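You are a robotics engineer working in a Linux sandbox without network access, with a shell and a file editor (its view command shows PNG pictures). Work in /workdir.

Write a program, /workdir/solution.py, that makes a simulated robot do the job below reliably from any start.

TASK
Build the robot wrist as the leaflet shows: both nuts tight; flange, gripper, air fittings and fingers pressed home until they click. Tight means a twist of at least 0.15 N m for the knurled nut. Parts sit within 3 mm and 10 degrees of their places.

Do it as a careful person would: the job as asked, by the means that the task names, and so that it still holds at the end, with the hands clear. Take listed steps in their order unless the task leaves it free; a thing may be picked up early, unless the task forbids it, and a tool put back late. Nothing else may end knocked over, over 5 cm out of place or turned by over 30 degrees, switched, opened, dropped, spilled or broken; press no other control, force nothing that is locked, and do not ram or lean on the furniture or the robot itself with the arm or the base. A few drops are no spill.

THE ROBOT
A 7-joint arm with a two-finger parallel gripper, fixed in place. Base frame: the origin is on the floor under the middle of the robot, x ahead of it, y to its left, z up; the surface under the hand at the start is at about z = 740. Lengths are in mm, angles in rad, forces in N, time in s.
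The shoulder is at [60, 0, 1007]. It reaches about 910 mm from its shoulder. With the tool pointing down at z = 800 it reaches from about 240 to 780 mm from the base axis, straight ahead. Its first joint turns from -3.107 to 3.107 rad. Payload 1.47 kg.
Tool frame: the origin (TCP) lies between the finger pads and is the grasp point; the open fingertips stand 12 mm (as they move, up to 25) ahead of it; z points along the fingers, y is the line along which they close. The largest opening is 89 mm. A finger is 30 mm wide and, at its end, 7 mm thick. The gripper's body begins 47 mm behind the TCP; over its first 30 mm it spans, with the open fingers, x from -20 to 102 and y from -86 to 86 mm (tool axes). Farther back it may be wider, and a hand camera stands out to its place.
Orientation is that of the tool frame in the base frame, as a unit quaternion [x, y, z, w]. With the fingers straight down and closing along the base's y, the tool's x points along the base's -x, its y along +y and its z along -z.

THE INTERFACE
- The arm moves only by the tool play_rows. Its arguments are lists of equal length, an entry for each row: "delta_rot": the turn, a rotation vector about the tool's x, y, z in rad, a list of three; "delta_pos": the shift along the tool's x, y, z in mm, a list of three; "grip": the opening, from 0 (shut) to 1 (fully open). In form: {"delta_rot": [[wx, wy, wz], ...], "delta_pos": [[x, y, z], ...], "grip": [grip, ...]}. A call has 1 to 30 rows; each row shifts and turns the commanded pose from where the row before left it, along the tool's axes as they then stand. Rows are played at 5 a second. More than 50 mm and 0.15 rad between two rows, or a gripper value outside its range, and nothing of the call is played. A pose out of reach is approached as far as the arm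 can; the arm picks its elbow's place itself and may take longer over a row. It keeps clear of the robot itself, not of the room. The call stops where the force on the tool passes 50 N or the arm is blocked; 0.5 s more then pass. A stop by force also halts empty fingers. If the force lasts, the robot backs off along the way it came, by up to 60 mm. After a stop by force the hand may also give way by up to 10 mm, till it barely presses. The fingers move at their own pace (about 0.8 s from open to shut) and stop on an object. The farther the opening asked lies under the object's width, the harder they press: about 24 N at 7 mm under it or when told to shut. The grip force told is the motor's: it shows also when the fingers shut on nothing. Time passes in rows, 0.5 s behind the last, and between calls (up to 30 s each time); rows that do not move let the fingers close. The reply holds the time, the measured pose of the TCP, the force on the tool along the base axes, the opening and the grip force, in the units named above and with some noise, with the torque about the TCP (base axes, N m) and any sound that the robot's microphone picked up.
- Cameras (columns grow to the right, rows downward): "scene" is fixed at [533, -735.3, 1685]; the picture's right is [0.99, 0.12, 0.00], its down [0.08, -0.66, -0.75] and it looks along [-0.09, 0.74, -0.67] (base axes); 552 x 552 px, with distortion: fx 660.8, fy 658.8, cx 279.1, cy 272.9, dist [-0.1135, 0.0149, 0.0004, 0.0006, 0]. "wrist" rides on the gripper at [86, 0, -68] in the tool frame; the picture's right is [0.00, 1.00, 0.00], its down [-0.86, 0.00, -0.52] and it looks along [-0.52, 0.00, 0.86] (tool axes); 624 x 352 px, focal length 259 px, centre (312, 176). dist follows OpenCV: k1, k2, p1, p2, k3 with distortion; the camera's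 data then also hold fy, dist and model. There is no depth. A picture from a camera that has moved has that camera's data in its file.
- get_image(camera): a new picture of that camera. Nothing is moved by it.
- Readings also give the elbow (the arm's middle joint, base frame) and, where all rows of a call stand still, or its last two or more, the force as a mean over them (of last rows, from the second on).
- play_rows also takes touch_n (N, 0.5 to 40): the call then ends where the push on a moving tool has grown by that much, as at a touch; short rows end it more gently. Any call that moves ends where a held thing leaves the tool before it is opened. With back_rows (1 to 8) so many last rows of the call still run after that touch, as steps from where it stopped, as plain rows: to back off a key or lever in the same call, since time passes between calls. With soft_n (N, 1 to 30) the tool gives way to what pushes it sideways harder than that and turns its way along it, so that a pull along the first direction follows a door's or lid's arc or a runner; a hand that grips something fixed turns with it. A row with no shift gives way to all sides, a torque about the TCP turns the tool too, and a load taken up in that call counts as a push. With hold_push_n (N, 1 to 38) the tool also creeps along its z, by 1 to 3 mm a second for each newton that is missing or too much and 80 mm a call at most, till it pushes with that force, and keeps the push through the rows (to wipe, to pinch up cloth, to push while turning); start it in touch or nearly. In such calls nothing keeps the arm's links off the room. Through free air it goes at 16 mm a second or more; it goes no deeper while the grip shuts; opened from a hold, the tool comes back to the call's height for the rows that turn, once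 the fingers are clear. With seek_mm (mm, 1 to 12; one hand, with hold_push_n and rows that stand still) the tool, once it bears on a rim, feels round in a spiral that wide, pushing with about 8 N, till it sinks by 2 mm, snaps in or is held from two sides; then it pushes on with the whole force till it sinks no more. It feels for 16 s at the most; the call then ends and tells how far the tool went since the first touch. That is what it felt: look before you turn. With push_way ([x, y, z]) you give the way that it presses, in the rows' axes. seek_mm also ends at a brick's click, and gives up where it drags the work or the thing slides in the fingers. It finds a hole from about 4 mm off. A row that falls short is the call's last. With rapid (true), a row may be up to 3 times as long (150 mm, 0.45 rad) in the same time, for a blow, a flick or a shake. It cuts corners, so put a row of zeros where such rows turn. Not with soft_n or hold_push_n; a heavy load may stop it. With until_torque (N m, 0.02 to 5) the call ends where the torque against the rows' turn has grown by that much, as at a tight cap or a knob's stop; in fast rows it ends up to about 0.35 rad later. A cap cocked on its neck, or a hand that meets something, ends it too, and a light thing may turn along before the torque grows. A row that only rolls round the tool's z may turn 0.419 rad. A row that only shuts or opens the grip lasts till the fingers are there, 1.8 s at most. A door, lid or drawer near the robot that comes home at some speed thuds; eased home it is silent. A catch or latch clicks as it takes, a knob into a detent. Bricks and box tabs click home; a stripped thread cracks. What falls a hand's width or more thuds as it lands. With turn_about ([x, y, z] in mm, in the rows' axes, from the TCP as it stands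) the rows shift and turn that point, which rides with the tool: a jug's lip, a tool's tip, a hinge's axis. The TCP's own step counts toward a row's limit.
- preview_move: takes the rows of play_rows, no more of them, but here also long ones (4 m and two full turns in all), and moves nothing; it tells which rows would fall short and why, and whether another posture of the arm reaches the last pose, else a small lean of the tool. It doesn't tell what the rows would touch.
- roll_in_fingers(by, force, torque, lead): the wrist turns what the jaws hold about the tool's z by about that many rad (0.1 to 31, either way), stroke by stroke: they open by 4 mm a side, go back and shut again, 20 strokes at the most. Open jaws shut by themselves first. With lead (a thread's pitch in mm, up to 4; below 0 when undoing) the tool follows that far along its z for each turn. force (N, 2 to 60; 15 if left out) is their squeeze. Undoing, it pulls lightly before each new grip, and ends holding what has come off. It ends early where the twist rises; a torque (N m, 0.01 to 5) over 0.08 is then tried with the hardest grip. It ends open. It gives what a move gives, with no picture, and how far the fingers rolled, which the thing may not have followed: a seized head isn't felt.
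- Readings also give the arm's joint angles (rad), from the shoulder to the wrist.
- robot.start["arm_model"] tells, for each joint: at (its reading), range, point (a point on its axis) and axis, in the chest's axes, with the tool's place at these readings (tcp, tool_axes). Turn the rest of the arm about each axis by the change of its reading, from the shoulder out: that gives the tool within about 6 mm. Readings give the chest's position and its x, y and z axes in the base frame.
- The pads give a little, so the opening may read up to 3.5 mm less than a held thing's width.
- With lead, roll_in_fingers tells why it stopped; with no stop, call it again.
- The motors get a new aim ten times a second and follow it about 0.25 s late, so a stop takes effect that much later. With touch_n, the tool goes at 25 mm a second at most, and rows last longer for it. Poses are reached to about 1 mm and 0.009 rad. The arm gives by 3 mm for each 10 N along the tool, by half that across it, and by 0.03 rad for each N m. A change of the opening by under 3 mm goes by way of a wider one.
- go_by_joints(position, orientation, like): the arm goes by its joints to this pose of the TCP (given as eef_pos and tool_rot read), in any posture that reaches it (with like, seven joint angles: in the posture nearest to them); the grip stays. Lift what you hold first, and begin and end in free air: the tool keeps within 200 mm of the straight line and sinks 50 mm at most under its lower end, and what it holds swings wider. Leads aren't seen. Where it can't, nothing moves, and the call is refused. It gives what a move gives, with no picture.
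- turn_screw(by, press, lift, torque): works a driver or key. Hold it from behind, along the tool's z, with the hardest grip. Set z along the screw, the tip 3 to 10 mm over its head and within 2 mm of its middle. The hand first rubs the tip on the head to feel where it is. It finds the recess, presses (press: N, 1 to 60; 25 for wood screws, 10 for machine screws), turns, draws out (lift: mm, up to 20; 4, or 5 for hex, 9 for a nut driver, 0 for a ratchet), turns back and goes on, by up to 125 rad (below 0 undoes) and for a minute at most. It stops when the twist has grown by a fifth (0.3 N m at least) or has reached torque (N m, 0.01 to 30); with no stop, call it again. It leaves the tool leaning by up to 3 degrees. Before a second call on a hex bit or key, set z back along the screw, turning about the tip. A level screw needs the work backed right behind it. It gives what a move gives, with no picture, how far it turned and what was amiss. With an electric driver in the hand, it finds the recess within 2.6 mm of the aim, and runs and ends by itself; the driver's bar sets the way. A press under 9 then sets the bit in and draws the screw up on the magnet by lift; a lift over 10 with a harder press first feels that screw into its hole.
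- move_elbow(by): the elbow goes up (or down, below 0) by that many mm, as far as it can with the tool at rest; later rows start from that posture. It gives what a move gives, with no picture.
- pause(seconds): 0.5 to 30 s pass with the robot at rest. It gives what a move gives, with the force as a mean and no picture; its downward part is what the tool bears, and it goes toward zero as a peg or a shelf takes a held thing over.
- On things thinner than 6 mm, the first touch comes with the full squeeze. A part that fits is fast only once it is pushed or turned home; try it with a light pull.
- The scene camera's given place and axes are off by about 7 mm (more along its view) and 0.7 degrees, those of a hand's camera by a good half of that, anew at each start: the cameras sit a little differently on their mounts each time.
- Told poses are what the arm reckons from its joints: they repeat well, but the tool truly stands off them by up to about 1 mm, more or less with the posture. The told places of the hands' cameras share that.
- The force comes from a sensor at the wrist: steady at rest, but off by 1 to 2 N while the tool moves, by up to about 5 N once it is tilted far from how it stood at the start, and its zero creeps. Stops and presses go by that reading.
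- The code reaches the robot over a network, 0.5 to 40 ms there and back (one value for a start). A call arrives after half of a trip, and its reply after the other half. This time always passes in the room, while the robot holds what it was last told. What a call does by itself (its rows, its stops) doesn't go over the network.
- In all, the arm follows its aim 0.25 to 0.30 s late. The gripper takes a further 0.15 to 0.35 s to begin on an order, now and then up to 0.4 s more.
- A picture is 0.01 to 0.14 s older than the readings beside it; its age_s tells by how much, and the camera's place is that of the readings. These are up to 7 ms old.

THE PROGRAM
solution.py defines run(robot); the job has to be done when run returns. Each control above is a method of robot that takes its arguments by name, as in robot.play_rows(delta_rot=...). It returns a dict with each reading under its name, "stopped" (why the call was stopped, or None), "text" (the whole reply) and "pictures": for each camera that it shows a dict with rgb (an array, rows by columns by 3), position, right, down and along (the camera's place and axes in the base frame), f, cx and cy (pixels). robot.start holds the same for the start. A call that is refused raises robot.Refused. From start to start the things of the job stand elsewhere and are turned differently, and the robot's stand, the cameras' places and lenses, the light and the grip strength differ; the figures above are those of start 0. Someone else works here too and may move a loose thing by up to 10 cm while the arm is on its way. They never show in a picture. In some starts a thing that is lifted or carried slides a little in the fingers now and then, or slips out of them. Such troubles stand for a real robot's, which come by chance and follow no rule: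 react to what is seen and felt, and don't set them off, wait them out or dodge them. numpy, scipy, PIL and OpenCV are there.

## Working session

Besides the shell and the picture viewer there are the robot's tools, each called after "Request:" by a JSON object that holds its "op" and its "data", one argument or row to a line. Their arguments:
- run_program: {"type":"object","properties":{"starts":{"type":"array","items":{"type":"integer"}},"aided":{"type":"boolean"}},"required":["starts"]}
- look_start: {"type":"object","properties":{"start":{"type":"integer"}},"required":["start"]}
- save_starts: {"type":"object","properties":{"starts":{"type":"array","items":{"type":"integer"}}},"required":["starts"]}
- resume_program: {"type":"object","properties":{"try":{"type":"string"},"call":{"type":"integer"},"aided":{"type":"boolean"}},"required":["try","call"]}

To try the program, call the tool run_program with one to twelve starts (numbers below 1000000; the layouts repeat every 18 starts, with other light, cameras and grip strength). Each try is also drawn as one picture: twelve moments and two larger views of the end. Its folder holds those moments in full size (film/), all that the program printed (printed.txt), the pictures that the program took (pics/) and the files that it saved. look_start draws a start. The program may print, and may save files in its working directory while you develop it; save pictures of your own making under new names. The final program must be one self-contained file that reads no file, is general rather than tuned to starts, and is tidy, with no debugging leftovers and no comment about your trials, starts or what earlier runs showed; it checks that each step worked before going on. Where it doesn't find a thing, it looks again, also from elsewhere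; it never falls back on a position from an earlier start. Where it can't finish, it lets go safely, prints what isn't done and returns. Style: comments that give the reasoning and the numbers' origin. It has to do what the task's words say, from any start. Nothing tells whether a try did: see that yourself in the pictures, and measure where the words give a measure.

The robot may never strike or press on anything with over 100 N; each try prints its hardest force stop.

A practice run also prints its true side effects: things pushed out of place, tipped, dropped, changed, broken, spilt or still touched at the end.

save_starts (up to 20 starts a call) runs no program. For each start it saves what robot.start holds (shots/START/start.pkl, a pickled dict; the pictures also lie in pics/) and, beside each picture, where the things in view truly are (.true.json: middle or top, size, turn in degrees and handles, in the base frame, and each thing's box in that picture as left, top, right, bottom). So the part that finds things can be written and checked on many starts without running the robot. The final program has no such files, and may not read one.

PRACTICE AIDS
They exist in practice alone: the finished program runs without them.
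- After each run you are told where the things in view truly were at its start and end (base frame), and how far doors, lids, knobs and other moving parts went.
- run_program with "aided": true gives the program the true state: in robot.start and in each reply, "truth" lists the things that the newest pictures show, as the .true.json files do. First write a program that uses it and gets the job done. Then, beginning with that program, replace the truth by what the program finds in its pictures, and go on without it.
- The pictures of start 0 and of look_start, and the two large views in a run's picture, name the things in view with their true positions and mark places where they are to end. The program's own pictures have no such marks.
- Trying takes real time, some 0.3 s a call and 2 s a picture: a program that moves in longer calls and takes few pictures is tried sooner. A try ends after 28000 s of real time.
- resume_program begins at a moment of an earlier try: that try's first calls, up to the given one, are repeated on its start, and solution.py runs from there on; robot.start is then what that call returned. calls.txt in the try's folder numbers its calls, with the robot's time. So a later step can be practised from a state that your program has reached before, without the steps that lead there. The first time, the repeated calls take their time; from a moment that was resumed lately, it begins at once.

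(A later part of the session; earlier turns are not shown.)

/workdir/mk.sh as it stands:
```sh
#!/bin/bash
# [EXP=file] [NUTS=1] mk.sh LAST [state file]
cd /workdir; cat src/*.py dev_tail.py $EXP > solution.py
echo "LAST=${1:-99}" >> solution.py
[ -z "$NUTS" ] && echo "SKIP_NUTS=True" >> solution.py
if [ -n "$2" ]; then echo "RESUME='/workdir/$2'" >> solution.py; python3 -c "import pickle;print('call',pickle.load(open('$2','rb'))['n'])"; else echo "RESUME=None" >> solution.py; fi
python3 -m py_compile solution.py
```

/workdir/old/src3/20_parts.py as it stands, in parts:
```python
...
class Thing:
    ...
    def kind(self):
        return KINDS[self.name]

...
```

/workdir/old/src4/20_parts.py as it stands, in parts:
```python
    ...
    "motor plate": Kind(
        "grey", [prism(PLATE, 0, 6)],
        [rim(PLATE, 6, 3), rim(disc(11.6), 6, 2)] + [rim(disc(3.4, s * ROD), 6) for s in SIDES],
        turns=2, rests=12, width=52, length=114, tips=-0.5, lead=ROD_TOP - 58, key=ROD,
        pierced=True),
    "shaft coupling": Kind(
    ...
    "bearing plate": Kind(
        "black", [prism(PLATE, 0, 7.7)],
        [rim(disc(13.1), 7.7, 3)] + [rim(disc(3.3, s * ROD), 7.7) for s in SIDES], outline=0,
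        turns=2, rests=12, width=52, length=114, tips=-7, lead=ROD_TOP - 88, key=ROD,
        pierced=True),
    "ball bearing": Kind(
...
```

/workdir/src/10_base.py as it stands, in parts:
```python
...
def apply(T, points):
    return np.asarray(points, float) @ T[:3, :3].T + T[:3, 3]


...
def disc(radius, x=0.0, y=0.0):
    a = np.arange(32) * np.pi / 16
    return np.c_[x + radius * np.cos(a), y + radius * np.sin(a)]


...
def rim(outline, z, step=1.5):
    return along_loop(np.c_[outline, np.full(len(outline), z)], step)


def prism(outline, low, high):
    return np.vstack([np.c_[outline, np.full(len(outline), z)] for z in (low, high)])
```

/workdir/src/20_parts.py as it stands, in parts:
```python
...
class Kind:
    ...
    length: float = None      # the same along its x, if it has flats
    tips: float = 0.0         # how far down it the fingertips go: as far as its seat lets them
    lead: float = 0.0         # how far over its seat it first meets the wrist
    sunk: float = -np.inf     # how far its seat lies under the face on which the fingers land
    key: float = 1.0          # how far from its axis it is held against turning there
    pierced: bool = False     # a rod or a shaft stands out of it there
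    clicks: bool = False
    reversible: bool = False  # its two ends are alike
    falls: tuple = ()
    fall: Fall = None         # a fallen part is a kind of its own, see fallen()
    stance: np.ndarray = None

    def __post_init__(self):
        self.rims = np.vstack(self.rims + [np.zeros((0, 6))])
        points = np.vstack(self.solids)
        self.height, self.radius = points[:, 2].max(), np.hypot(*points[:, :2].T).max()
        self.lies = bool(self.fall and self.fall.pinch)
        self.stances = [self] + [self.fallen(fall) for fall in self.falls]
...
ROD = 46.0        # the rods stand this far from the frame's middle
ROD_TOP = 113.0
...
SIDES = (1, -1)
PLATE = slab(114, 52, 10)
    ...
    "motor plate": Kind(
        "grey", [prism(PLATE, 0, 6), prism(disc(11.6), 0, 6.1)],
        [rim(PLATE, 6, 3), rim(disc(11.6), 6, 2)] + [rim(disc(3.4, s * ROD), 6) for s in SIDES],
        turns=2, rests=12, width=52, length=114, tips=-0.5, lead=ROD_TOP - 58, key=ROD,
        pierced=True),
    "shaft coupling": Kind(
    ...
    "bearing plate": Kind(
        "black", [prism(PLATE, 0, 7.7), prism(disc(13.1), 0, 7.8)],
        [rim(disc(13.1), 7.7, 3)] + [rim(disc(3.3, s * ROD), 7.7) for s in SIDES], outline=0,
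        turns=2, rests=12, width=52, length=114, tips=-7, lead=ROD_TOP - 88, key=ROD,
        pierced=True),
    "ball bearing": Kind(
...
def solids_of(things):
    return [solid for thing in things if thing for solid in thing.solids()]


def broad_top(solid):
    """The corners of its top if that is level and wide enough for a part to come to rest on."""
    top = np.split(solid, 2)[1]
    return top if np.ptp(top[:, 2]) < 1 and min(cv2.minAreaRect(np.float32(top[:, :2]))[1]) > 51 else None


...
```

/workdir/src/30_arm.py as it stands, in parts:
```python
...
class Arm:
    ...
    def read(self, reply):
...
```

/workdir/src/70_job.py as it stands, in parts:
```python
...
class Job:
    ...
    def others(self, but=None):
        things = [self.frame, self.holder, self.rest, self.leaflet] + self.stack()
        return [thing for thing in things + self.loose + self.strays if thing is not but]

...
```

```bash
cd /workdir && cat src/60_plan.py
```

```text
# ----------------------------------------------------------------- choosing grips and ways

GAPES = (16.0, 11.0, 7.0)  # how much wider than a part the fingers come down, as room allows
LET_GO = 4.0    # how much they open to leave it
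SLIDE = 11.0    # a carried part may hang this much lower in the fingers than it was gripped
BERTH = 20.0    # what hand and load keep from other things on their way


def skin(solids):
    """Points on the solids' upper edges and sides: the hand comes from above."""
    points = [np.zeros((0, 3))]
    for solid in solids:
        low, high = np.split(solid, 2)
        levels = np.arange(1, 0, -20 / max(20, np.linalg.norm(high[0] - low[0])))
        points += [along_loop(low + (high - low) * k, 5)[:, :3] for k in levels] + [low]
    return np.vstack(points)


def lids(solids, level):
    """Points all over those broad tops of the solids that stand over the level."""
    tops = [top for top in map(broad_top, solids) if top is not None and top[0, 2] > level + 2]
    return [along_loop(top + (top.mean(0) - top) * k, 6)[:, :3] for top in tops for k in np.arange(1, 7) / 10]


def hand_boxes(openings):
    """The hand at each of the openings, as boxes that are open toward the arm.

    A row is x from, x to, y from, y to (on both sides) and the box's front end. The sizes
    are the task's and those seen in pictures.
    """
    boxes = [(-20, 20, 0, 70, -47), (62, 104, 0, 24, -47), (-42, 42, 0, 45, -77),
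             (20, 70, 0, 10, -80)]
    for opening in openings:
        tip, gap = tip_length(opening), opening / 2
        boxes += [(-15, 15, gap, gap + 7.5, tip), (-15, 15, gap, gap + 10, tip - 7),
                  (-15, 15, gap, gap + 13, tip - 17), (-16, 16, gap, gap + 20, tip - 30),
                  (-20, 20, gap, 60 + 0.6 * gap, tip - 50)]
    return np.array(boxes)


def hand_points(openings):
    return np.array([(x, side * y, z) for x0, x1, y0, y1, z in hand_boxes(openings)
                     for x in np.linspace(x0, x1, 3) for y in np.linspace(y0, y1, 3)
                     for side in SIDES])


def hand_outline(openings):
    """Points on the hand and on the round housing behind it."""
    return np.vstack([hand_points(openings)] + [prism(disc(45)[::4], z, z - 45) for z in (-90, -180)])


def clearance(tool, openings, points):
    """The least distance of hand and wrist to the points; below 0 if it meets them or the table."""
    x0, x1, y0, y1, z1 = hand_boxes(openings).T
    lowest = min((x * tool[2, 0] - y1 * abs(tool[2, 1]) + z1 * tool[2, 2]).min() for x in (x0, x1))
    wrist = wrist_of(tool)[0]
    if min(tool[2, 3] + lowest, wrist[2] - WRIST_SIZE) < TABLE + 0.7:
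        return -1.0
    room = np.linalg.norm(points - wrist, axis=1).min(initial=200) - WRIST_SIZE
    p = apply(inv(tool), points)
    x, y, z = p[(np.hypot(p[:, 0], p[:, 1]) < 150) & (p[:, 2] < 60)].T[..., None]
    out = np.array([np.maximum(x0 - x, x - x1), np.maximum(y0 - abs(y), abs(y) - y1), z - z1])
    return (np.linalg.norm(np.maximum(out, 0), axis=0) + np.minimum(out.max(0), 0)).min(initial=min(room, 50))


def grip_on(thing, yaw, lean=0.0, tilt=0.0):
    """The tool's pose in a standing part's axes.

    A leaning finger dips with one corner, so the part is then taken nearer to that corner.
    """
    kind = thing.kind
    span = kind.span(pose(yaw=yaw))
    corner = np.clip(lean / (30 * DEG), -1, 1) * (0 if thing.name in PLATES else 9)
    dip = (15 - abs(corner)) * abs(np.sin(lean)) + (span / 2 + 10) * abs(np.sin(tilt))
    tips = max(kind.tips, thing.ground + 1.5 - thing.pose[2, 3]) + dip
    return pointing_down(0, 0, tips, yaw, lean, tilt) @ pose(corner, 0, -tip_length(min(span, OPEN)))


def awkwardness(tool, headroom, openings, points):
    """The cost of working in this pose and up to headroom over it; infinite if it can't be."""
    reach = min(spare_reach(shifted(tool, z=h)) for h in (0, headroom))
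    if reach < 3 or max(openings) > OPEN:
        return np.inf
    if abs(roll_of(tool)) > ROLL_LIMIT or elbow_up(tool)[5] < BEND_LIMIT:
        return np.inf
    room = clearance(tool, openings, points)
    if room < 0.5:
        return np.inf
    return 40 / (1 + min(room, 20)) + 0.3 * roll_of(tool) ** 2


def short_of_seat(kind, grip):
    """How far over its seat a part is let go, so that the fingertips miss the seat's rim."""
    tips = apply(grip, [(x, 0, tip_length(kind.span(grip))) for x in (-15, 15)])[:, 2].min()
    return max(0.0, kind.sunk + 1 - tips)


def best_landing(kind, grip, seat, points):
    """The cheapest of the tool poses that bring a held part to its seat, with its cost."""
    count, short, span = kind.turns or 24, short_of_seat(kind, grip), kind.span(grip)
    tools = [seat @ pose(yaw=2 * np.pi * k / count) @ grip for k in range(count)]
    costs = [awkwardness(shifted(tool, z=short), kind.lead + SLIDE, (span, span + LET_GO), points)
             for tool in tools]
    return min(costs), tools[int(np.argmin(costs))]


def best_grip(thing, seat, points):
    """The grip that leaves most room where the thing stands and at its seat; None if none does.

    The hand leans only as far as the arm's reach makes it. Without a seat the part is just
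    to be fetched: the pads need not meet its flats, and in a tight spot they may take it
    with their edge, or higher up.
    """
    kind, plate = thing.kind, thing.name in PLATES
    yaws = np.arange(24) * np.pi / 12 + bearing_of(thing.pose) - yaw_of(thing.pose)
    if kind.length:
        yaws = np.r_[np.arange(4) * np.pi / 2, [] if seat is not None or plate or kind.fall else yaws]
    shifts = [(0, 0)] if seat is not None else [(x, z) for z in (0, 5, 10) for x in (0, 10, -10)]
    best = (np.inf, None)
    for size in np.arange(0, 57 if seat is None else 37, 4) * DEG:
        # A thin plate stays level between tilted pads, so for it the hand may also tilt.
        slants = {(s * size, 0) for s in SIDES} | {(0, s * size / 2) for s in SIDES if plate}
        for slant, (aside, up) in itertools.product(slants, shifts):
            # A plain upright grip on the middle of the usual flats is the surest.
            plain = size / DEG + 5 * (size > 0) + 40 * (slant[1] != 0) + abs(aside) + 4 * up
            at_seat = 0 if seat is None else None
            for yaw in yaws if plain < best[0] and not (aside and size) else ():
                grip = shifted(grip_on(thing, yaw, *slant), z=up) @ pose(aside)
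                span = kind.span(grip)
                cost = plain + 8 * (abs(span - kind.width) > 2)
                cost += awkwardness(thing.pose @ grip, 15, (span, span + GAPES[-1]), points)
                if cost < best[0]:
                    if seat is not None and (kind.turns or at_seat is None):
                        at_seat = best_landing(kind, grip, seat, points)[0]
                    best = min(best, (cost + at_seat, grip), key=lambda pair: pair[0])
    return best[1]


def righting_grip(kind):
    """The tool's pose in a lying part's axes from which a quarter turn stands it up.

    The hand comes from the part's top end, leaning by 60 degrees: any more and the wrist
    meets the table, any less and the camera does after the turn.
    """
    corner = pointing_down(apply(kind.stance, [0, 0, kind.fall.pinch])[0], 0, kind.tips + 1, np.pi, 60 * DEG)
    return corner @ pose(15, 0, -tip_length(kind.width))


def righting_cost(kind, T, points):
    """The cost of raising a part that lies in that pose. Its top end must point to the robot."""
    tool = shifted(T @ righting_grip(kind), z=3)
    return awkwardness(tool, 30, [kind.width + GAPES[0]], points) if abs(roll_of(tool)) < 28 * DEG else np.inf


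def low_route(start, end, outline, points, table):
    """Poses from over the start to over the end, for the outline given in the tool's axes.

    The route bows round the things on the table where that saves climbing over them: a
    part that slips then falls a short way, onto bare table, and can be picked up again.
    """
    def cells(p):
        return tuple(np.moveaxis(np.clip(np.int32(p[..., :2] / 4 + 300), 0, 599), -1, 0))

    relief = np.full((600, 600), TABLE, np.float32)
    np.maximum.at(relief, cells(points), points[:, 2])
    relief = cv2.dilate(relief, cv2.getStructuringElement(cv2.MORPH_ELLIPSE, (int(BERTH / 2) + 1,) * 2))
    first, last = (course_of(at_height(T, TABLE + 80)) for T in (start, end))
    way = last - first
    count = int(max(apart(start, end) / 18, np.abs(way[3:]).max() / 0.09)) + 2
    aside = np.r_[-way[1], way[0], 0, 0, 0, 0]
    ball = np.vstack([prism(disc(WRIST_SIZE * np.sin(a))[::4], *[-WRIST_SIZE * np.cos(a)] * 2)[:8]
                      for a in (0.3, 0.9, 1.5)])
    best = (np.inf, None)
    for bow in (0, 0.1, -0.1, 0.2, -0.2, 0.3, -0.3, 0.45, -0.45):
        tools = [on_course(*first + t * way + bow * np.sin(np.pi * t) * aside)
                 for t in np.linspace(0, 1, count)]
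        places = np.array([T[:3, 3] for T in tools])
        if bow and apply(inv(table.front), places[count // 4:-count // 4])[:, 0].min() < 40:
            continue  # too near the table's edge
        swept = np.array([np.vstack([apply(T, outline), wrist_of(T)[0] + ball]) - [0, 0, T[2, 3]]
                          for T in tools])
        heights = (relief[cells(swept)] + BERTH - swept[..., 2]).max(1)
        heights = np.maximum(heights, min(start[2, 3], end[2, 3]))
        heights[[0, -1]] = np.maximum(heights[[0, -1]], [start[2, 3], end[2, 3]])
        # It climbs no more steeply than 3 in 2, and each 25 mm of height doubles a step's cost.
        steps = np.r_[0, np.maximum(np.linalg.norm(np.diff(places, axis=0), axis=1), 8)]
        along = np.cumsum(steps)
        heights = (heights - 1.5 * np.abs(along - along[:, None])).max(1)
        cost = steps @ (1 + (heights + swept[..., 2].min(1) - TABLE - BERTH) / 25)
        if cost < best[0]:
            best = (cost, [within_reach(at_height(T, z)) for T, z in zip(tools, heights)])
    return best[1]


def free_places(table):
    """Places on the table within easy reach, with x pointing away from the robot."""
    ahead = bearing_of(table.front @ pose(table.depth / 2))
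    places = [pose(*SHOULDER[:2], TABLE, ahead + a * DEG) @ pose(r)
              for a in range(-75, 76, 3) for r in range(440, 651, 30)]
    inside = apply(inv(table.front), [T[:3, 3] for T in places])
    return [T for T, (x, y, _) in zip(places, inside) if x > 60 and abs(y) < table.length / 2 - 80]
```

```bash
cd /workdir && sed -n 1,360p src/70_job.py
```

```text
# ----------------------------------------------------------------------------- the job

CAMERA = np.array([86.0, 0.0, -68.0])  # in the tool's axes, from the task
ATTEMPTS = 8
TOUCH = 4.0     # N; the force reading is off by up to 2 N while the tool moves
SEATED = 1.6    # mm over its seat; a part that is stuck at the mouth stands 5 or more over it
TIGHT = 0.19    # N m: the task's 0.15 and a margin; the pads slip on a nut at about 0.24


class Job:
    def __init__(self, robot):
        self.arm = Arm(robot)
        self.mount = np.zeros(6)
        self.table = self.frame = self.holder = self.rest = self.leaflet = None
        self.views, self.sweeps = [], 0   # the last survey's pictures; surveys begun
        self.surveyed = False             # whether the table has been charted at all
        self.charted = False              # whether what is known of it can still be trusted
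        self.on_holder = dict(ON_HOLDER)
        self.loose, self.strays = [], []  # parts still to be fitted; what else is in the way
        self.refuted = []                 # what a close look did not find
        self.mishap = None                # the tool's pose when a part last slipped from it
        self.bumps = []                   # points at which the fingers may have met something
        self.built = []                   # fitted parts, posed in the frame's axes
        self.offered = False              # whether the next one may be at its seat already
        self.twist = 0.0                  # how far the play of its keys has let the flange turn
        self.held = self.grip = None      # the part in the hand, and the tool in its axes

    # -- what is where

    def look(self):
        picture = self.arm.robot.get_image(camera="wrist")["pictures"]["wrist"]
        return View(picture, self.arm, self.mount)

    def stack(self):
        return [Thing(part.name, self.frame.pose @ part.pose) for part in self.built]

    def others(self, but=None):
        things = [self.frame, self.holder, self.rest, self.leaflet] + self.stack()
        return [thing for thing in things + self.loose + self.strays if thing is not but]

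    def obstacles(self, but=None):
        tops = lids(solids_of([self.frame, self.holder]), but.pose[2, 3] if but else TABLE)
        return np.vstack([skin(solids_of(self.others(but)))] + tops + self.bumps)

    def in_hand(self):
        return self.held and Thing(self.held.name, self.arm.tool @ inv(self.grip), self.held.kind)

    # -- getting about

    def aloft(self, tool, margin=18):
        """The pose raised till hand and load pass so far over the wrist as it stands."""
        top = max([TABLE + ROD_TOP] + [solid[:, 2].max() for solid in solids_of(self.stack())])
        points = [(-15, 0, 25), (15, 0, 25), (104, 0, -47)]
        if self.held:
            points += list(apply(inv(self.grip), np.vstack(self.held.kind.solids)))
        return within_reach(shifted(tool, z=max(0, top + margin - apply(tool, points)[:, 2].min())))

    def cruising(self, tool):
        """A pose near that one from which the arm may swing: high, nearly upright and drawn in.

        A swing can sink by 50 mm, and the hand needs 110 mm to roll before the leaflet.
        """
        lean = np.clip(lean_of(tool), -20 * DEG, 20 * DEG)
        tool = self.aloft(pointing_down(*tool[:3, 3], yaw_of(tool), lean), 65)
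        points = skin(solids_of([self.leaflet]))
        high = points[points[:, 2] > tool[2, 3] - 110]
        limit = np.hypot(*(high[:, :2] - SHOULDER[:2]).T).min(initial=2000) - 110
        excess, b = max(0, np.hypot(*(tool[:2, 3] - SHOULDER[:2])) - limit), bearing_of(tool)
        return shifted(tool, -excess * np.cos(b), -excess * np.sin(b))

    def rise(self):
        aim, up = self.arm.aim, self.aloft(self.arm.aim)
        self.arm.move(within_reach(shifted(aim, z=min(50, up[2, 3] - aim[2, 3]))), up, self.cruising(up))

    def travel(self, tool):
        """Up, over and down to the pose."""
        over = self.aloft(tool)
        self.rise()
        self.arm.swing(self.cruising(over))
        self.arm.move(over, within_reach(shifted(tool, z=min(40, over[2, 3] - tool[2, 3]))), tool)

    def glide(self, tool):
        """Low over the table to the pose, at the 0.1 m/s or so at which a dropped part stays near."""
        arm, outline = self.arm, hand_outline([self.arm.opening, self.arm.grip])
        if self.held:
            outline = np.vstack([outline, apply(inv(self.grip), skin(self.held.kind.solids))])
        route = low_route(arm.aim, tool, outline, self.obstacles(), self.table)
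        lifted = at_height(arm.aim, min(route[0][2, 3], arm.aim[2, 3] + 30))
        log("      route", len(route), np.array([T[2, 3] - TABLE for T in route]).round().astype(int)[::3])
        arm.move(within_reach(lifted), *route, tool, halts=0)

    def freed(self, tool):
        """The pose, raised till the open hand has room there."""
        points = self.obstacles()
        while clearance(within_reach(tool), [OPEN], points) < 12 and tool[2, 3] < 1050:
            tool = shifted(tool, z=10)
        return within_reach(tool)

    def vantage(self, thing, like):
        """A pose, turned like the given one, with the camera almost straight over a thing."""
        lean = lean_of(like)
        points = np.vstack(thing.solids())
        tool = like.copy()
        tool[2, 3] = points[:, 2].max() + 38 + 15 * abs(np.sin(lean))
        eye = apply(tool, CAMERA)
        # Straight down is at the picture's upper edge, so the camera stands a little beyond.
        out = pose(yaw=yaw_of(like))[:2, 0]
        beyond = 14 + np.ptp(points[:, :2] @ out) / 2 - (eye[2] - points[:, 2].max()) * np.sin(lean)
        tool[:2, 3] += points[:, :2].mean(0) + out * beyond - eye[:2]
        return self.freed(tool)

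    def look_round(self, spot, height):
        """Pictures of a spot from four sides, with the open hand so high over it."""
        self.arm.grip, views = OPEN, []
        for roll in np.radians([135, 45, -45, -135]) * np.copysign(1, roll_of(self.arm.aim)):
            tool = pointing_down(*spot[:2, 3], TABLE + height, bearing_of(spot) - roll)
            self.travel(self.freed(tool))
            views.append(self.look())
        return views

    # -- the survey

    def sweep(self):
        """Pictures along the table, by turns of its front and of its back, anew each time.

        From 330 mm up the camera sees 450 mm across the table and 800 along it.
        """
        arm, front = self.arm, self.table.front
        self.rise()
        arm.grip = 0
        places = np.linspace(-1, 1, 11) * (self.table.length / 2 - 180) + (0, 40, -40)[self.sweeps % 3]
        if apply(inv(front), arm.aim[:3, 3])[1] > 0:
            places = places[::-1]
        self.sweeps += 1
        views = []
        for k, y in enumerate(places, self.sweeps):
            x, lean = ((270, 42), (180, 31))[k % 2]
            tool = pointing_down(0, 0, 0, yaw_of(front), lean * DEG)
            tool[:3, 3] = apply(front, [x, y, 330]) - apply(tool, CAMERA)
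            tool = self.aloft(tool)
            arm.swing(tool if views else self.cruising(tool))
            arm.move(tool)
            views.append(self.look())
        return views

    def calibrate(self, views):
        chart = Chart(views, self.table).trim()
        self.find_leaflet(chart)
        frame = chart.find_large("frame")
        if not frame:
            raise Trouble("the wrist frame is not in sight")
        mount, share = calibrate(self.look_round(frame.pose, ROD_TOP + 45), views, frame.pose)
        log("mount", mount[:3], mount[3:] / DEG, share)
        if share < 0.55:
            raise Trouble("the pictures of the wrist frame don't agree")
        self.mount = mount

    def find_leaflet(self, chart):
        self.leaflet = chart.find_leaflet() or self.leaflet
        if self.leaflet:
            chart.account_for(self.leaflet.solids(), 16)
        elif self.sweeps < 3:
            raise Trouble("the leaflet, which the hand must miss, is not in sight")

    def find_base(self, chart, name, load):
        """The frame or the holder, with the load on it taken out of the chart."""
        thing = chart.find_large(name)
        if thing:
            thing.pose, share = settle(self.views, thing.kind, thing.pose, load)
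            log("   settled", thing.pose, share)
        if not thing or share < 0.4:
            raise Trouble(f"the {name} is not in sight")
        chart.account_for(thing.solids() + [apply(thing.pose, s) for s in solids_of(load)], 12)
        return thing

    def find_plates(self, chart, names):
        """The plates lie side by side on a rest, 81 mm apart, unless one has been moved."""
        plates = [plate for plate in map(chart.find_large, names) if plate]
        if len(plates) == 2 and abs(apart(plates[0].pose, plates[1].pose) - 81) < 8:
            a, b = (plate.pose[:2, 3] for plate in plates)
            self.rest = Thing("plate rest", pose(*(a + b) / 2, TABLE, np.arctan2(*(a - b)[::-1]) + np.pi / 2))
        for plate in plates:
            plate.moved = any(old.name == plate.name for old in self.refuted)
            if self.rest and apart(plate.pose, self.rest.pose) > 70:
                plate.pose[2, 3] = TABLE
        chart.account_for(solids_of(plates + [self.rest]), 12)
        return plates

    def survey(self):
        """Finds everything on the table anew."""
        if not self.table:
            self.table = find_table(self.arm.robot.get_image(camera="scene")["pictures"]["scene"])
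        self.views = self.sweep()
        if not self.mount.any():
            self.calibrate(self.views)
        self.take_stock()
        missing = [step[0] for step in STEPS[len(self.built) + self.offered:]]
        for name in sorted(set(missing)):
            if missing.count(name) > sum(thing.name == name for thing in self.loose):
                self.search_for(name)

    def search_for(self, name):
        """Looks closely for a part that the survey has missed: round where it fell, if it
        did, and then on and beside the large things."""
        spots = [thing.pose for thing in (self.frame, self.holder, self.rest) if thing]
        if self.mishap is not None:
            spots = [self.mishap] + sorted(spots, key=lambda T: apart(T, self.mishap))
        doubted = [thing for thing in self.refuted if thing.name == name and thing.moved]
        known = solids_of([thing for thing in self.others() if thing not in self.strays] + doubted)
        for spot in spots:
            views = self.look_round(spot, ROD_TOP + 45)
            views += sorted(self.views, key=lambda view: apart(view.camera, spot))[:5]
            share, thing = find_stray(name, views, spot[:3, 3], 120, known)
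            log_examined(self, thing, views, spot, known, "searched")
            if share > 0.25:
                thing.moved = True
                self.strays = [stray for stray in self.strays if apart(stray.pose, thing.pose) > 30]
                return self.loose.append(thing)

    def take_stock(self):
        chart = Chart(self.views, self.table).trim()
        self.find_leaflet(chart)
        self.frame = self.find_base(chart, "frame", self.built)
        waiting = [Thing(*item) for item in self.on_holder.items()]
        self.holder = self.find_base(chart, "holder", waiting)
        names = [step[0] for step in STEPS[len(self.built):] if step[0] not in self.on_holder]
        plates = self.find_plates(chart, [name for name in PLATES if name in names])
        before = [thing for thing in self.loose if not (thing.moved or thing.kind.fall or thing in self.refuted)]
        small, self.strays = chart.find_small([name for name in names if name not in PLATES],
                                              before if self.surveyed else None, self.refuted)
        for new in small if self.surveyed else ():
            new.moved = not any(old.name == new.name and apart(old.pose, new.pose) < 8 for old in before)
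        self.loose = plates + small + [Thing(t.name, self.holder.pose @ t.pose) for t in waiting]
        self.surveyed = self.charted = True
        log_stock(self, chart)

    # -- picking

    def choose_grip(self, thing, seat=None):
        """The tool's pose on the thing, and whether it suits the seat; None if there is no room."""
        points = self.obstacles(but=thing)
        for goal in (seat, None):
            grip = best_grip(thing, goal, points)
            if grip is not None:
                return thing.pose @ grip, goal is seat
        return thing.pose @ grip_on(thing, bearing_of(thing.pose) - yaw_of(thing.pose)), None

    def look_at(self, thing, like, sides=()):
        """A picture from over the thing, and one from each place so far ahead and aside."""
        self.arm.grip = OPEN
        tool = self.vantage(thing, like)
        self.travel(tool)
        views = [self.look()]
        for ahead, aside in sides:
            self.glide(self.freed(shifted(tool, *pose(yaw=yaw_of(tool))[:2, :2] @ [ahead, aside])))
            views.append(self.look())
        # The survey places things to 2 or 3 mm, which is too rough in a tight spot.
        for other in self.loose:
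            if other is not thing and not other.moved and apart(other.pose, thing.pose) < 70:
                found, share = locate(views[0], other.kind, other.pose, 5, 12 * DEG)
                if share > 0.7:
                    other.pose = found
        return views

    def inspect(self, thing, like, first):
        """Finds a standing part's exact pose in a close picture."""
        kind, motor, shaft = thing.kind, thing.name == "stepper motor", thing.name == "output shaft"
        # The survey tells how the long things lie; a key's turn shows only from near.
        known = thing.name in PLATES or thing.name in self.on_holder or not first
        sides = [(10, 40), (10, -40)] if motor and not known else [(0, 20)] if shaft else []
        views = self.look_at(thing, like, sides)
        found, share = locate(views[0], kind, thing.pose, 9, 8 * DEG if known else np.pi / (4 if motor else 2))
        log("   seen", inv(thing.pose) @ found, share)
        if share < 0.5:
            if any(old.name == thing.name for old in self.refuted):
                self.on_holder.pop(thing.name, None)
            self.refuted.append(thing)
            raise Trouble("it doesn't stand where it stood")
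        thing.pose = (face_flats if shaft else face_plug)(views, found) if sides else found
        show(views[0], kind, thing.pose)

    def examine(self, thing):
        """Finds out, from its outline seen from three sides, how a part has come to rest.

        True if it is free on the table. On or against something it may rest at any slant.
        """
        views = self.look_at(thing, self.choose_grip(thing)[0], [(65, 60), (65, -60)])
        known = solids_of(self.others(but=thing))
        share, found = find_stray(thing.name, views, thing.pose[:3, 3], 25, known)
        log_examined(self, found, views, thing.pose, known, "examined")
        if share < 0.25:
            self.refuted.append(thing)
            raise Trouble("it is not where it was")
        thing.pose, thing.kind, thing.ground, thing.moved = found.pose, found.kind, found.ground, False
        gap = KDTree(self.obstacles(but=thing)).query(skin(thing.solids()))[0].min()
        return thing.ground == TABLE and gap > 4

    def pick(self, thing, seat, turn_known=False):
        """Looks closely at a standing part and grips it. True if that grip suits the seat."""
        # Looked at with the hand turned as for the grip, the camera's errors are the same
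        # here and at the seat, and cancel.
        kind, tool = thing.kind, self.choose_grip(thing, seat)[0]
        for first in (not turn_known, False):
            self.inspect(thing, tool, first)
            like, (tool, suits) = tool, self.choose_grip(thing, seat)
            if np.linalg.norm(rotvec_of(inv(like) @ tool)) < 35 * DEG:
                break
        if suits is None:
            raise Trouble("there is no room to grip it")
        self.take(thing, tool, None if suits else min(kind.width, kind.length or OPEN))
        if suits and kind.length:  # the pads have squared it
            self.grip = pose(yaw=-wrap(yaw_of(self.grip), np.pi / 2)) @ self.grip
        self.on_holder.pop(thing.name, None)
        return suits

    def fetch(self, thing, seat, turn_known=False):
        """Grips a part for its seat, after setting it down nearer if it takes that."""
        if not self.pick(thing, seat, turn_known):
            self.stow()
            if not self.pick(thing, seat):
                raise Trouble("no grip on it suits its seat")

    def come_down(self, tool, thing, span):
        """Brings the open fingers down around a part that is so wide."""
        arm, points = self.arm, self.obstacles(but=thing)
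        arm.grip = min(OPEN, span + next((gape for gape in GAPES if clearance(
            shifted(tool, z=3), [span + gape], points) > 4.5), GAPES[-1]))
        log("   grip: lean", lean_of(tool) / DEG, tilt_of(tool) / DEG, "roll", roll_of(tool) / DEG, "gape", arm.grip - span, "room", clearance(tool, (span, arm.grip), points))
        tips = apply(tool, hand_points([arm.grip]))[:, 2].min()
        self.glide(within_reach(shifted(tool, z=np.vstack(thing.solids())[:, 2].max() + 8 - tips)))
        if arm.feel(TOUCH, (tool, 3)) and arm.missed(tool) > 1.5:
            self.bumps.append(apply(arm.tool, [(0, side * (arm.grip / 2 + 8), 25) for side in SIDES]))
            raise Trouble("the fingers met something on their way down")

    def take(self, thing, tool, least=None, most=None, slack=2):
        """Grips a thing. Its size between the pads is known, or in that range. They centre it."""
        arm, span = self.arm, thing.kind.span(inv(thing.pose) @ tool)
        least, most = least or span, most or span
        self.come_down(tool, thing, most)
        if thing.kind.lies:
            # A lying part is low, so the fingers feel for the ground and stay just over it.
            arm.feel(TOUCH, (shifted(tool, z=-4), 0.7))
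            log("   ground", arm.tool[:3, 3] - tool[:3, 3], arm.force)
            arm.move(at_height(tool, arm.tool[2, 3] + 1))
        arm.fingers(0)
        log("   gripped", arm.opening, arm.reply["grasp_force"], arm.force, inv(tool) @ arm.tool)
        # The pads give by up to 3.5 mm.
        if not max(0.6, least - 3.5) < arm.opening < most + slack:
            raise Trouble(f"the fingers shut to {arm.opening} mm")
        part = inv(arm.tool) @ thing.pose
        part[1, 3] -= apply(part, [0, 0, thing.kind.height / 2])[1]
        self.held, self.grip, self.mishap = thing, inv(part), None
        self.loose = [other for other in self.loose if other is not thing]

    def holding(self):
        """Shut on nothing, the fingers read 0."""
        return self.held is not None and self.arm.opening > 0.6

    def release(self, by=LET_GO):
        self.held = None
```

```bash
cd /workdir && sed -n 361,700p src/70_job.py
```

```text
        self.arm.fingers(self.arm.opening + by)

    # -- setting down, and righting what has fallen

    def free_place(self, stance, to_right=False):
        """The held part's pose on the nearest bare piece of table with room for the hand.

        The stance is the part's pose in axes whose x leads about away from the robot. If
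        the part is to be raised from there, there must be ample room for that too.
        """
        points, opening = self.obstacles(), min(OPEN, self.arm.opening + GAPES[0])
        best = (np.inf, None)
        for place in sorted(free_places(self.table), key=lambda T: apart(T, self.arm.aim)):
            bare = np.hypot(*(points[:, :2] - place[:2, 3]).T).min() - self.held.kind.radius
            for yaw in (0, 18, -18):
                T = place @ pose(yaw=yaw * DEG) @ stance
                cost = apart(T, self.arm.aim) / 10 + max(0, 45 - bare) + abs(yaw) / 4
                if cost < best[0] and bare > 8:
                    cost += awkwardness(shifted(T @ self.grip, z=4), 20, [opening], points)
                    cost += 4 * righting_cost(self.held.kind, T, points) if to_right else 0
                    best = min(best, (cost, T), key=lambda pair: pair[0])
        if best[1] is None:
            raise Trouble("there is no room to set it down")
        return best[1]

    def set_down(self, place):
        """Lowers the held part till it or a finger touches the table, and lets go of it."""
        thing = self.held
        self.glide(shifted(place @ self.grip, z=SLIDE + 6))
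        self.lower(place, 3)
        self.release(8)
        thing.pose, thing.ground = pose(*place[:2, 3], TABLE, yaw_of(place)), TABLE
        thing.moved = bool(KINDS[thing.name].falls)
        self.loose.append(thing)

    def stow(self):
        """Stands the held part on the table, or in its slot if it is the board."""
        thing = self.held
        if thing.kind is not KINDS["driver board"]:
            return self.set_down(self.free_place(pose(yaw=-yaw_of(self.grip))))
        points = self.obstacles()
        slot = min((self.holder.pose @ ON_HOLDER[thing.name] @ pose(yaw=yaw) for yaw in (0, np.pi)),
                   key=lambda T: awkwardness(T @ self.grip, 20, [self.arm.opening + 8], points))
        self.glide(shifted(slot @ self.grip, z=25))
        self.insert(slot, 6)
        self.release(8)
        thing.pose, self.on_holder[thing.name] = slot, inv(self.holder.pose) @ slot
        self.loose.append(thing)

    def turn_over(self, thing, free):
        """Takes a fallen or propped part one step nearer to standing free on the table.

        One that stands on its head is tipped over. One that lies is first laid out with
        its top end toward the robot, and then raised by a quarter turn of the hand.
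        """
        kind, lies = thing.kind, thing.kind.lies
        if lies and KINDS[thing.name].reversible and abs(roll_of(thing.pose)) < np.pi / 2:
            thing.pose = thing.pose @ pose(yaw=np.pi)
        if lies and free and righting_cost(kind, thing.pose, self.obstacles(but=thing)) < 14:
            self.take(thing, thing.pose @ righting_grip(kind))
            thing.kind, self.grip = KINDS[thing.name], inv(kind.stance) @ self.grip
            return self.stow()
        tool, room = self.choose_grip(thing)
        if not room:
            raise Trouble("there is no room to grip it where it has fallen")
        # Across its middle it may be wider than where it is pinched.
        across = np.ptp(apply(inv(tool), np.vstack(thing.solids()))[:, 1])
        self.take(thing, tool, 1, across, slack=2 if free else 12)
        if lies:
            return self.set_down(self.free_place(pose(yaw=np.pi), to_right=True))
        tipped = pose(z=10) @ turn([0, lean_of(self.grip) - 55 * DEG, 0]) if kind.fall and free else pose()
        self.set_down(self.free_place(tipped @ pose(yaw=-yaw_of(self.grip))))

    def find(self, name):
        """A loose part of that name, standing upright. One that has strayed comes first."""
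        things = [thing for thing in self.loose if thing.name == name]
        if not things:
            raise Trouble("it is not in sight")
        thing = max(things, key=lambda thing: thing.moved)
        for _ in range(8):
            free = not thing.moved or self.examine(thing)
            if free and not thing.kind.fall:
                return thing
            self.turn_over(thing, free)
        raise Trouble("it won't stand up")

    # -- fitting

    def refind_frame(self, view):
        """The frame stands loose, so it is measured anew before each part goes in."""
        frame, hidden = self.frame, solids_of([self.in_hand()] + self.stack())
        found, share = locate(view, frame.kind, frame.pose, 0, hidden=hidden)
        if share < 0.6:
            found, share = locate(view, frame.kind, frame.pose, 10, 6 * DEG, hidden)
        log("   frame", inv(frame.pose) @ found, share)
        if share < 0.5:
            raise Trouble("the wrist frame is not where it was")
        frame.pose = found

    def put(self, place):
        """Brings the held part to its place and leaves it there. True if it was felt to sit."""
        arm, kind = self.arm, self.held.kind
        cost, tool = best_landing(kind, self.grip, self.frame.pose @ place, self.obstacles())
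        log("   landing", cost, roll_of(tool) / DEG)
        goal = inv(self.frame.pose) @ tool @ inv(self.grip)
        # The hand stops short, so that the camera sees the frame past what it holds.
        aside = pose(yaw=yaw_of(tool))[:2, :2] @ [-45, 65 if self.held.name in PLATES else 0]
        self.glide(self.aloft(shifted(tool, *aside)))
        self.refind_frame(self.look())
        self.offered = True
        height = self.insert(self.frame.pose @ goal, kind.lead, short_of_seat(kind, self.grip))
        # Much more than 14 N would push the part up between the pads.
        if self.unlatched(kind):
            self.push(14)
        self.release()
        return not self.unlatched(kind) if kind.clicks else abs(height) < SEATED

    def unlatched(self, kind):
        """Whether a click is still missing, of this next part or of one before it."""
        return self.arm.latched < kind.clicks + sum(part.kind.clicks for part in self.built)

    def over(self, seat):
        """How high the held part is over a seat, if it has not slid in the fingers."""
        if not self.holding():
            raise Trouble("it has slipped out of the fingers")
        return self.in_hand().pose[2, 3] - seat[2, 3]

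    def lower(self, seat, lead, short=0.0):
        """Lowers the part till it touches, slowly at the mouth and at the seat."""
        tool = seat @ self.grip
        now, end, legs = self.arm.aim[2, 3] - tool[2, 3], short or -3, []
        for z, step in ((lead - 3, 1.2), (SLIDE, 4), (end, 1.2)):
            if end <= z < now:
                now = z
                legs.append((shifted(tool, z=z), step))
        self.arm.feel(TOUCH, *legs)
        log("   touch", self.in_hand().pose[:3, 3] - seat[:3, 3], self.arm.force)
        return self.over(seat)

    def push(self, force, **options):
        down = -self.arm.aim[2, :3]
        self.arm.play([self.arm.aim] * 5, hold_push_n=force, push_way=down.tolist(), **options)
        log("   push", force, options, self.arm.force, extra(self.arm.reply))

    def insert(self, seat, lead, short=0.0):
        """Feels the held part in at the mouth of its seat and on down; gives its height then.

        A part may have slid down in the fingers, so one that stops high may yet be home.
        It is in for sure once it clicks or is well below the mouth.
        """
        arm, kind = self.arm, self.held.kind
        latched = arm.latched
        # If it won't go in, it is tried again turned by what moves its key by 0.5 mm.
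        for shift in (0, 0.5, -0.5) if kind.turns else (0, 0):
            aim = seat @ pose(yaw=shift / kind.key)
            above = within_reach(shifted(aim @ self.grip, z=lead + SLIDE))
            level = max(arm.aim[2, 3], above[2, 3])
            arm.move(*(within_reach(at_height(T, level)) for T in (arm.aim, above)), above, step=20)
            height = self.lower(aim, lead, short)
            while height > short + SEATED and arm.latched == latched:
                # Feeling round a rod that it is on already would only drag the frame.
                on_rod = kind.pierced and apart(seat, self.frame.pose) > 20 and height < lead - 3
                self.push(8, **({} if on_rod else {"seek_mm": 2.5}))
                part, before, height = self.in_hand().pose, height, self.over(seat)
                log("      now", part[:3, 3] - seat[:3, 3])
                if height > before - 1.5 or apart(part, seat) > 3:
                    break
                if height > short + SEATED and arm.latched == latched:
                    height = self.lower(at_height(part, seat[2, 3]), lead, short)
            if arm.latched > latched or height < lead - 3 and apart(self.in_hand().pose, seat) < 5:
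                return height
        raise Trouble(f"it stops {height:.0f} mm over its seat")

    def looks_fitted(self, part):
        """Whether a picture from above shows the part, posed in the frame's axes, in place."""
        arm, thing = self.arm, Thing(part.name, self.frame.pose @ part.pose)
        self.built.append(part)
        try:
            arm.move(self.aloft(arm.aim))
            arm.grip = OPEN
            arm.move(self.aloft(self.vantage(thing, arm.aim)))
            view = self.look()
            self.refind_frame(view)
        finally:
            self.built.pop()
        found, share = locate(view, part.kind, self.frame.pose @ part.pose, 2, 8 * DEG)
        off = inv(self.frame.pose @ part.pose) @ found
        log("   fitted", off, share, "latched", arm.latched)
        show(view, part.kind, found)
        if part.name in ("tool flange", "gripper body") and share > 0.5:
            part.pose = part.pose @ pose(yaw=yaw_of(off))
        return share > 0.4 and apart(off, pose()) < 3

    def press(self, part):
        """Presses on the part with the fingertips; gives how high over its seat it stands."""
        arm, kind = self.arm, part.kind
        seat, opening = self.frame.pose @ part.pose, min(14, 0.55 * kind.width) * kind.pierced
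        points = self.obstacles()
        tools = [seat @ pointing_down(0, 0, kind.height + tip_length(opening), yaw)
                 for yaw in np.arange(0, 360, 180 if kind.turns else 30) * DEG]
        tool = min(tools, key=lambda T: (awkwardness(T, 20, [opening], points), abs(roll_of(T))))
        arm.move(self.aloft(arm.aim))
        arm.grip = opening
        self.travel(shifted(tool, z=min(kind.lead, 25) + 6))
        if arm.feel(TOUCH, (shifted(tool, z=-4), 1.5)):
            for force in (12, 25):
                if self.unlatched(kind) or force < 20 and arm.tool[2, 3] > tool[2, 3] + SEATED:
                    self.push(force)
        log("   pressed", arm.tool[:3, 3] - tool[:3, 3], arm.latched)
        height = arm.tool[2, 3] - tool[2, 3]
        arm.move(shifted(arm.aim, z=12))
        return max(height, SEATED) if self.unlatched(kind) and height > -SEATED else height

    def tighten(self):
        """Screws the last nut down till the twist rises, and feels that it is on the plate."""
        arm, nut = self.arm, self.built.pop()
        try:
            for _ in range(3):
                thing = Thing(nut.name, self.frame.pose @ nut.pose)
                grip = pointing_down(0, 0, 3 + tip_length(nut.kind.width), 0)
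                self.come_down(best_landing(nut.kind, grip, thing.pose, self.obstacles())[1],
                               thing, nut.kind.width)
                tight = self.roll()
                nut.pose[2, 3] = 96
                height = self.press(nut)
                if tight and abs(height) < 1:
                    return
                nut.pose[2, 3] += np.clip(height, 0, THREAD)
            raise Trouble("it doesn't come tight on the plate")
        finally:
            self.built.append(nut)

    def roll(self):
        """Turns the nut between the fingers. True once it resists with the twist asked for."""
        arm, axis = self.arm, self.arm.aim.copy()
        # Six turns take three calls.
        for _ in range(4):
            stopped = arm.call("roll_in_fingers", by=31, force=15, torque=TIGHT, lead=1.0) or ""
            arm.grip = arm.opening
            log("   roll", arm.reply["t"], arm.tool[:3, 3] - axis[:3, 3], arm.opening, extra(arm.reply))
            slipped = re.search(r"at about ([\d.]+) N m", stopped)
            if "torque asked" in stopped or slipped and float(slipped[1]) > 0.17:
                return True
            arm.move(pointing_down(*axis[:2, 3], arm.aim[2, 3], yaw_of(arm.aim)))
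        return False

    # -- one step after the other

    def add(self, name, x, y, z):
        """Fits a part, or finishes fitting one that was left at its seat."""
        part = Thing(name, pose(yaw=self.twist) @ pose(x, y, z))
        if not self.charted:
            self.survey()
        thing = None if self.offered else self.find(name)
        for _ in range(3):
            if thing:
                self.fetch(thing, self.frame.pose @ part.pose, self.offered)
                felt = self.put(part.pose)
                if self.looks_fitted(part) and felt:
                    break
            height, seat = self.press(part), self.frame.pose @ part.pose
            if abs(height) < SEATED:
                break
            self.offered = height > 0
            thing = (Thing(name, shifted(seat, z=height), ground=seat[2, 3] + part.kind.sunk)
                     if self.offered else self.find(name))
        else:
            raise Trouble("it doesn't go home")
        self.offered, self.mishap, self.bumps, self.refuted = False, None, [], []
        self.built.append(part)
        if name in ("tool flange", "gripper body"):
            self.twist = yaw_of(part.pose)

    def let_go(self):
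        """Sets down what the hand still holds, and opens the fingers."""
        if self.holding():
            self.offered = False
            self.stow()
        else:
            self.release(8)

    def persist(self, name, action, *arguments):
        """Does something; if that goes wrong, lets go, looks round and tries again."""
        for attempt in range(ATTEMPTS):
            try:
                if attempt:
                    self.let_go()
                return action(*arguments)
            except Trouble as why:
                print(f"{name}: {why}")
                log("TROUBLE", name, why, self.arm.tool, self.arm.reply["t"])
                self.charted = False
                if self.held and not self.holding():
                    self.mishap = self.arm.tool
        raise Trouble(f"the {name} could not be fitted")

    def step(self, name, *place):
        self.persist(name, self.add, name, *place)
        if name == "knurled nut":
            if SKIP_NUTS: return  # dev
            self.persist(name, self.tighten)

    def withdraw(self):
        """Leaves the empty hand high over the table's front, clear of everything."""
        self.let_go()
        self.rise()
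        if self.frame:
            inward = pose(yaw=bearing_of(self.arm.aim))[:2, 0] * -80
            self.arm.move(shifted(self.arm.aim, *inward))


def run(robot):
    job, steps = Job(robot), list(STEPS)
    try:
        while steps:
            job.step(*steps[0])
            steps.pop(0)
    except (Trouble, robot.Refused) as why:
        print(f"Stopped: {why}. Not done: {', '.join(step[0] for step in steps)}.")
    try:
        job.withdraw()
    except (Trouble, robot.Refused) as why:
        print(f"The hand could not be taken clear: {why}.")
    if not steps:
        print("The wrist is built.")
```

```bash
cd /workdir && cp -r src old/src5 && python3 - <<'EOF'
import re
p='src/20_parts.py'; s=open(p).read()
s=s.replace('''        "grey", [prism(PLATE, 0, 6), prism(disc(11.6), 0, 6.1)],
        [rim(PLATE, 6, 3), rim(disc(11.6), 6, 2)] + [rim(disc(3.4, s * ROD), 6) for s in SIDES],
        turns=2, rests=12, width=52, length=114, tips=-0.5, lead=ROD_TOP - 58, key=ROD,
        pierced=True),''','''        "grey", [prism(PLATE, 0, 6)],
        [rim(PLATE, 6, 3), rim(disc(11.6), 6, 2)] + [rim(disc(3.4, s * ROD), 6) for s in SIDES],
        turns=2, rests=12, width=52, length=114, tips=-0.5, lead=ROD_TOP - 58, key=ROD,
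        pierced=True, holes=(prism(disc(11.6), 0, 6.1),)),''')
s=s.replace('''        "black", [prism(PLATE, 0, 7.7), prism(disc(13.1), 0, 7.8)],
        [rim(disc(13.1), 7.7, 3)] + [rim(disc(3.3, s * ROD), 7.7) for s in SIDES], outline=0,
        turns=2, rests=12, width=52, length=114, tips=-7, lead=ROD_TOP - 88, key=ROD,
        pierced=True),''','''        "black", [prism(PLATE, 0, 7.7)],
        [rim(disc(13.1), 7.7, 3)] + [rim(disc(3.3, s * ROD), 7.7) for s in SIDES], outline=0,
        turns=2, rests=12, width=52, length=114, tips=-7, lead=ROD_TOP - 88, key=ROD,
        pierced=True, holes=(prism(disc(13.1), 0, 7.8),)),''')
s=s.replace('''    falls: tuple = ()
    fall: Fall = None ''','''    holes: tuple = ()         # in a broad top, where they might be taken for a stray part
    falls: tuple = ()
    fall: Fall = None ''')
s=s.replace('''def broad_top(solid):''','''def holes_of(things):
    return [apply(thing.pose, hole) for thing in things if thing for hole in thing.kind.holes]


def broad_top(solid):''')
open(p,'w').write(s)
p='src/70_job.py'; s=open(p).read()
s=s.replace('''        known = solids_of([thing for thing in self.others() if thing not in self.strays] + doubted)
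''','''        things = [thing for thing in self.others() if thing not in self.strays] + doubted
        known = solids_of(things) + holes_of(things)
''')
s=s.replace('''        known = solids_of(self.others(but=thing))
        share, found''','''        known = solids_of(self.others(but=thing)) + holes_of(self.others(but=thing))
        share, found''')
open(p,'w').write(s)
EOF
./mk.sh 99 && python3 tplan.py runs/020_start[1-8]/state00.pkl 2>&1 | tail -30; cat tmp/e_fall.py; cat tmp/e_some.py; cat lg.sh; ls runs | tail -30; python3 -c "import pyflakes" 
```

```text
0.1 0.3
runs/020_start1/state00.pkl 1s bep l0 t-0 w52 r2/16.4 | bab l0 t-0 w26 r5/8.1 | grb l0 t-0 w56 r25/8.1
runs/020_start2/state00.pkl 1s bep l0 t-0 w52 r2/16.4 | bab l0 t-0 w26 r5/8.2 | knn l16 t-0 w22 r16/8.1
runs/020_start3/state00.pkl 1s los l16 t-0 w18 r50/5.2 | shc l0 t-0 w20 r5/3.8 | bep l28 t-0 w52 r3/16.6 | bab l0 t-0 w26 r5/8.1 | knn l16 t-0 w22 r45/8.1 | grf l16 t-0 w12 r5/3.1
runs/020_start4/state00.pkl 1s los l4 t-0 w18 r31/6.1 | ous l8 t-0 w10 r50/6.0 | bep l0 t-0 w52 r2/16.4 | bab l0 t-0 w26 r5/8.1 | grf l20 t-0 w18 r50/10.7
runs/020_start5/state00.pkl 1s bep l0 t-0 w52 r2/16.4 | bab l0 t-0 w26 r5/8.2
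runs/020_start6/state00.pkl 1s bep l0 t-0 w52 r2/16.4 | bab l0 t-0 w26 r5/8.1 | FETCH grf l44 roll 30 r13
runs/020_start7/state00.pkl 1s shs l16 t-0 w18 r50/6.0 | bep l0 t-0 w52 r2/16.4 | bab l0 t-0 w26 r5/8.1
runs/020_start8/state00.pkl 1s bep l0 t4 w52 r2/16.3 | bab l0 t-0 w26 r5/8.2
SETS={}
def run(robot):
    job=Job(_Robot(robot)); job.persist('s',job.survey)
    key=int(round(job.frame.pose[0,3]/20))
    sets=[['air fitting','output shaft','knurled nut','long spacer'],['gripper finger','driver board','shaft coupling','air fitting'],['stepper motor','short spacer','output shaft','gripper finger']]
    names=sets[{24:0,33:1,26:2}.get(key,1) if PICKSET is None else PICKSET]
    if abs(job.frame.pose[1,3]-314)<15: names=['knurled nut','air fitting','driver board','long spacer']
    log('SET',names)
    def topple(name):
        if not job.charted: job.survey()
        thing=job.find(name); log('TOPPLE',name,job.arm.robot.n)
        tool=job.choose_grip(thing)[0]; job.inspect(thing,tool,True); tool=job.choose_grip(thing)[0]
        g=inv(thing.pose)@tool
        if name in('knurled nut','stepper motor','short spacer','shaft coupling') and abs(lean_of(g))<.01:
            t2=thing.pose@grip_on(thing,yaw_of(g),-20*DEG)
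            if awkwardness(t2,15,[thing.kind.width+8],job.obstacles(but=thing))<20: tool=t2
        job.take(thing,tool,min(thing.kind.width,thing.kind.length or 99)); job.on_holder.pop(name,None)
        tipped=pose(z=thing.kind.radius+3)@turn([0,lean_of(job.grip)-58*DEG,0])@pose(yaw=-yaw_of(job.grip))
        job.set_down(job.free_place(tipped)); job.rise()
    def right(name):
        if not job.charted: job.survey()
        job.loose.sort(key=lambda t:not(t.moved or t.kind.fall))
        log('RIGHT',name,job.arm.robot.n,job.arm.reply['t']); thing=job.find(name)
        job.inspect(thing,job.choose_grip(thing)[0],True); log('UP',name,job.arm.reply['t'])
    try:
        for name in names: job.persist(name,topple,name)
        job.charted=False; _save(job,1)
        for k,name in enumerate(names):
            try: job.persist(name,right,name)
            except Trouble as e: log('GAVE UP',e)
            _save(job,2+k)
        job.rise()
    except Exception: log('FAILED',_tb.format_exc())
PICKSET=None; ATTEMPTS=3
_run0=run
def run(robot):
    global SKIP_NUTS
    SKIP_NUTS=int(robot.start['eef_pos'][0]*10)%3!=0
    _run0(robot)
#!/bin/bash
grep -vE "large|leaflet <|settled" $1/log.txt | sed -E 's/ \[\[.*//; s/\| -?0\.0 -?0\.0 /| /g; s/ -?0\.00 \|/ |/g; s/^ +/ /' | cut -c1-${2:-170}
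018_start9
019_start0
019_start14
019_start16
019_start9
020_start1
020_start2
020_start3
020_start4
020_start5
020_start6
020_start7
020_start8
021_start6
022_start1
022_start3
022_start6
022_start8
023_start19
023_start21
023_start24
023_start26
024_start20
024_start22
024_start23
024_start25
024_start28
024_start29
024_start30
024_start31Traceback (most recent call last):
  File "<string>", line 1, in <module>
    import pyflakes
ModuleNotFoundError: No module named 'pyflakes'
```

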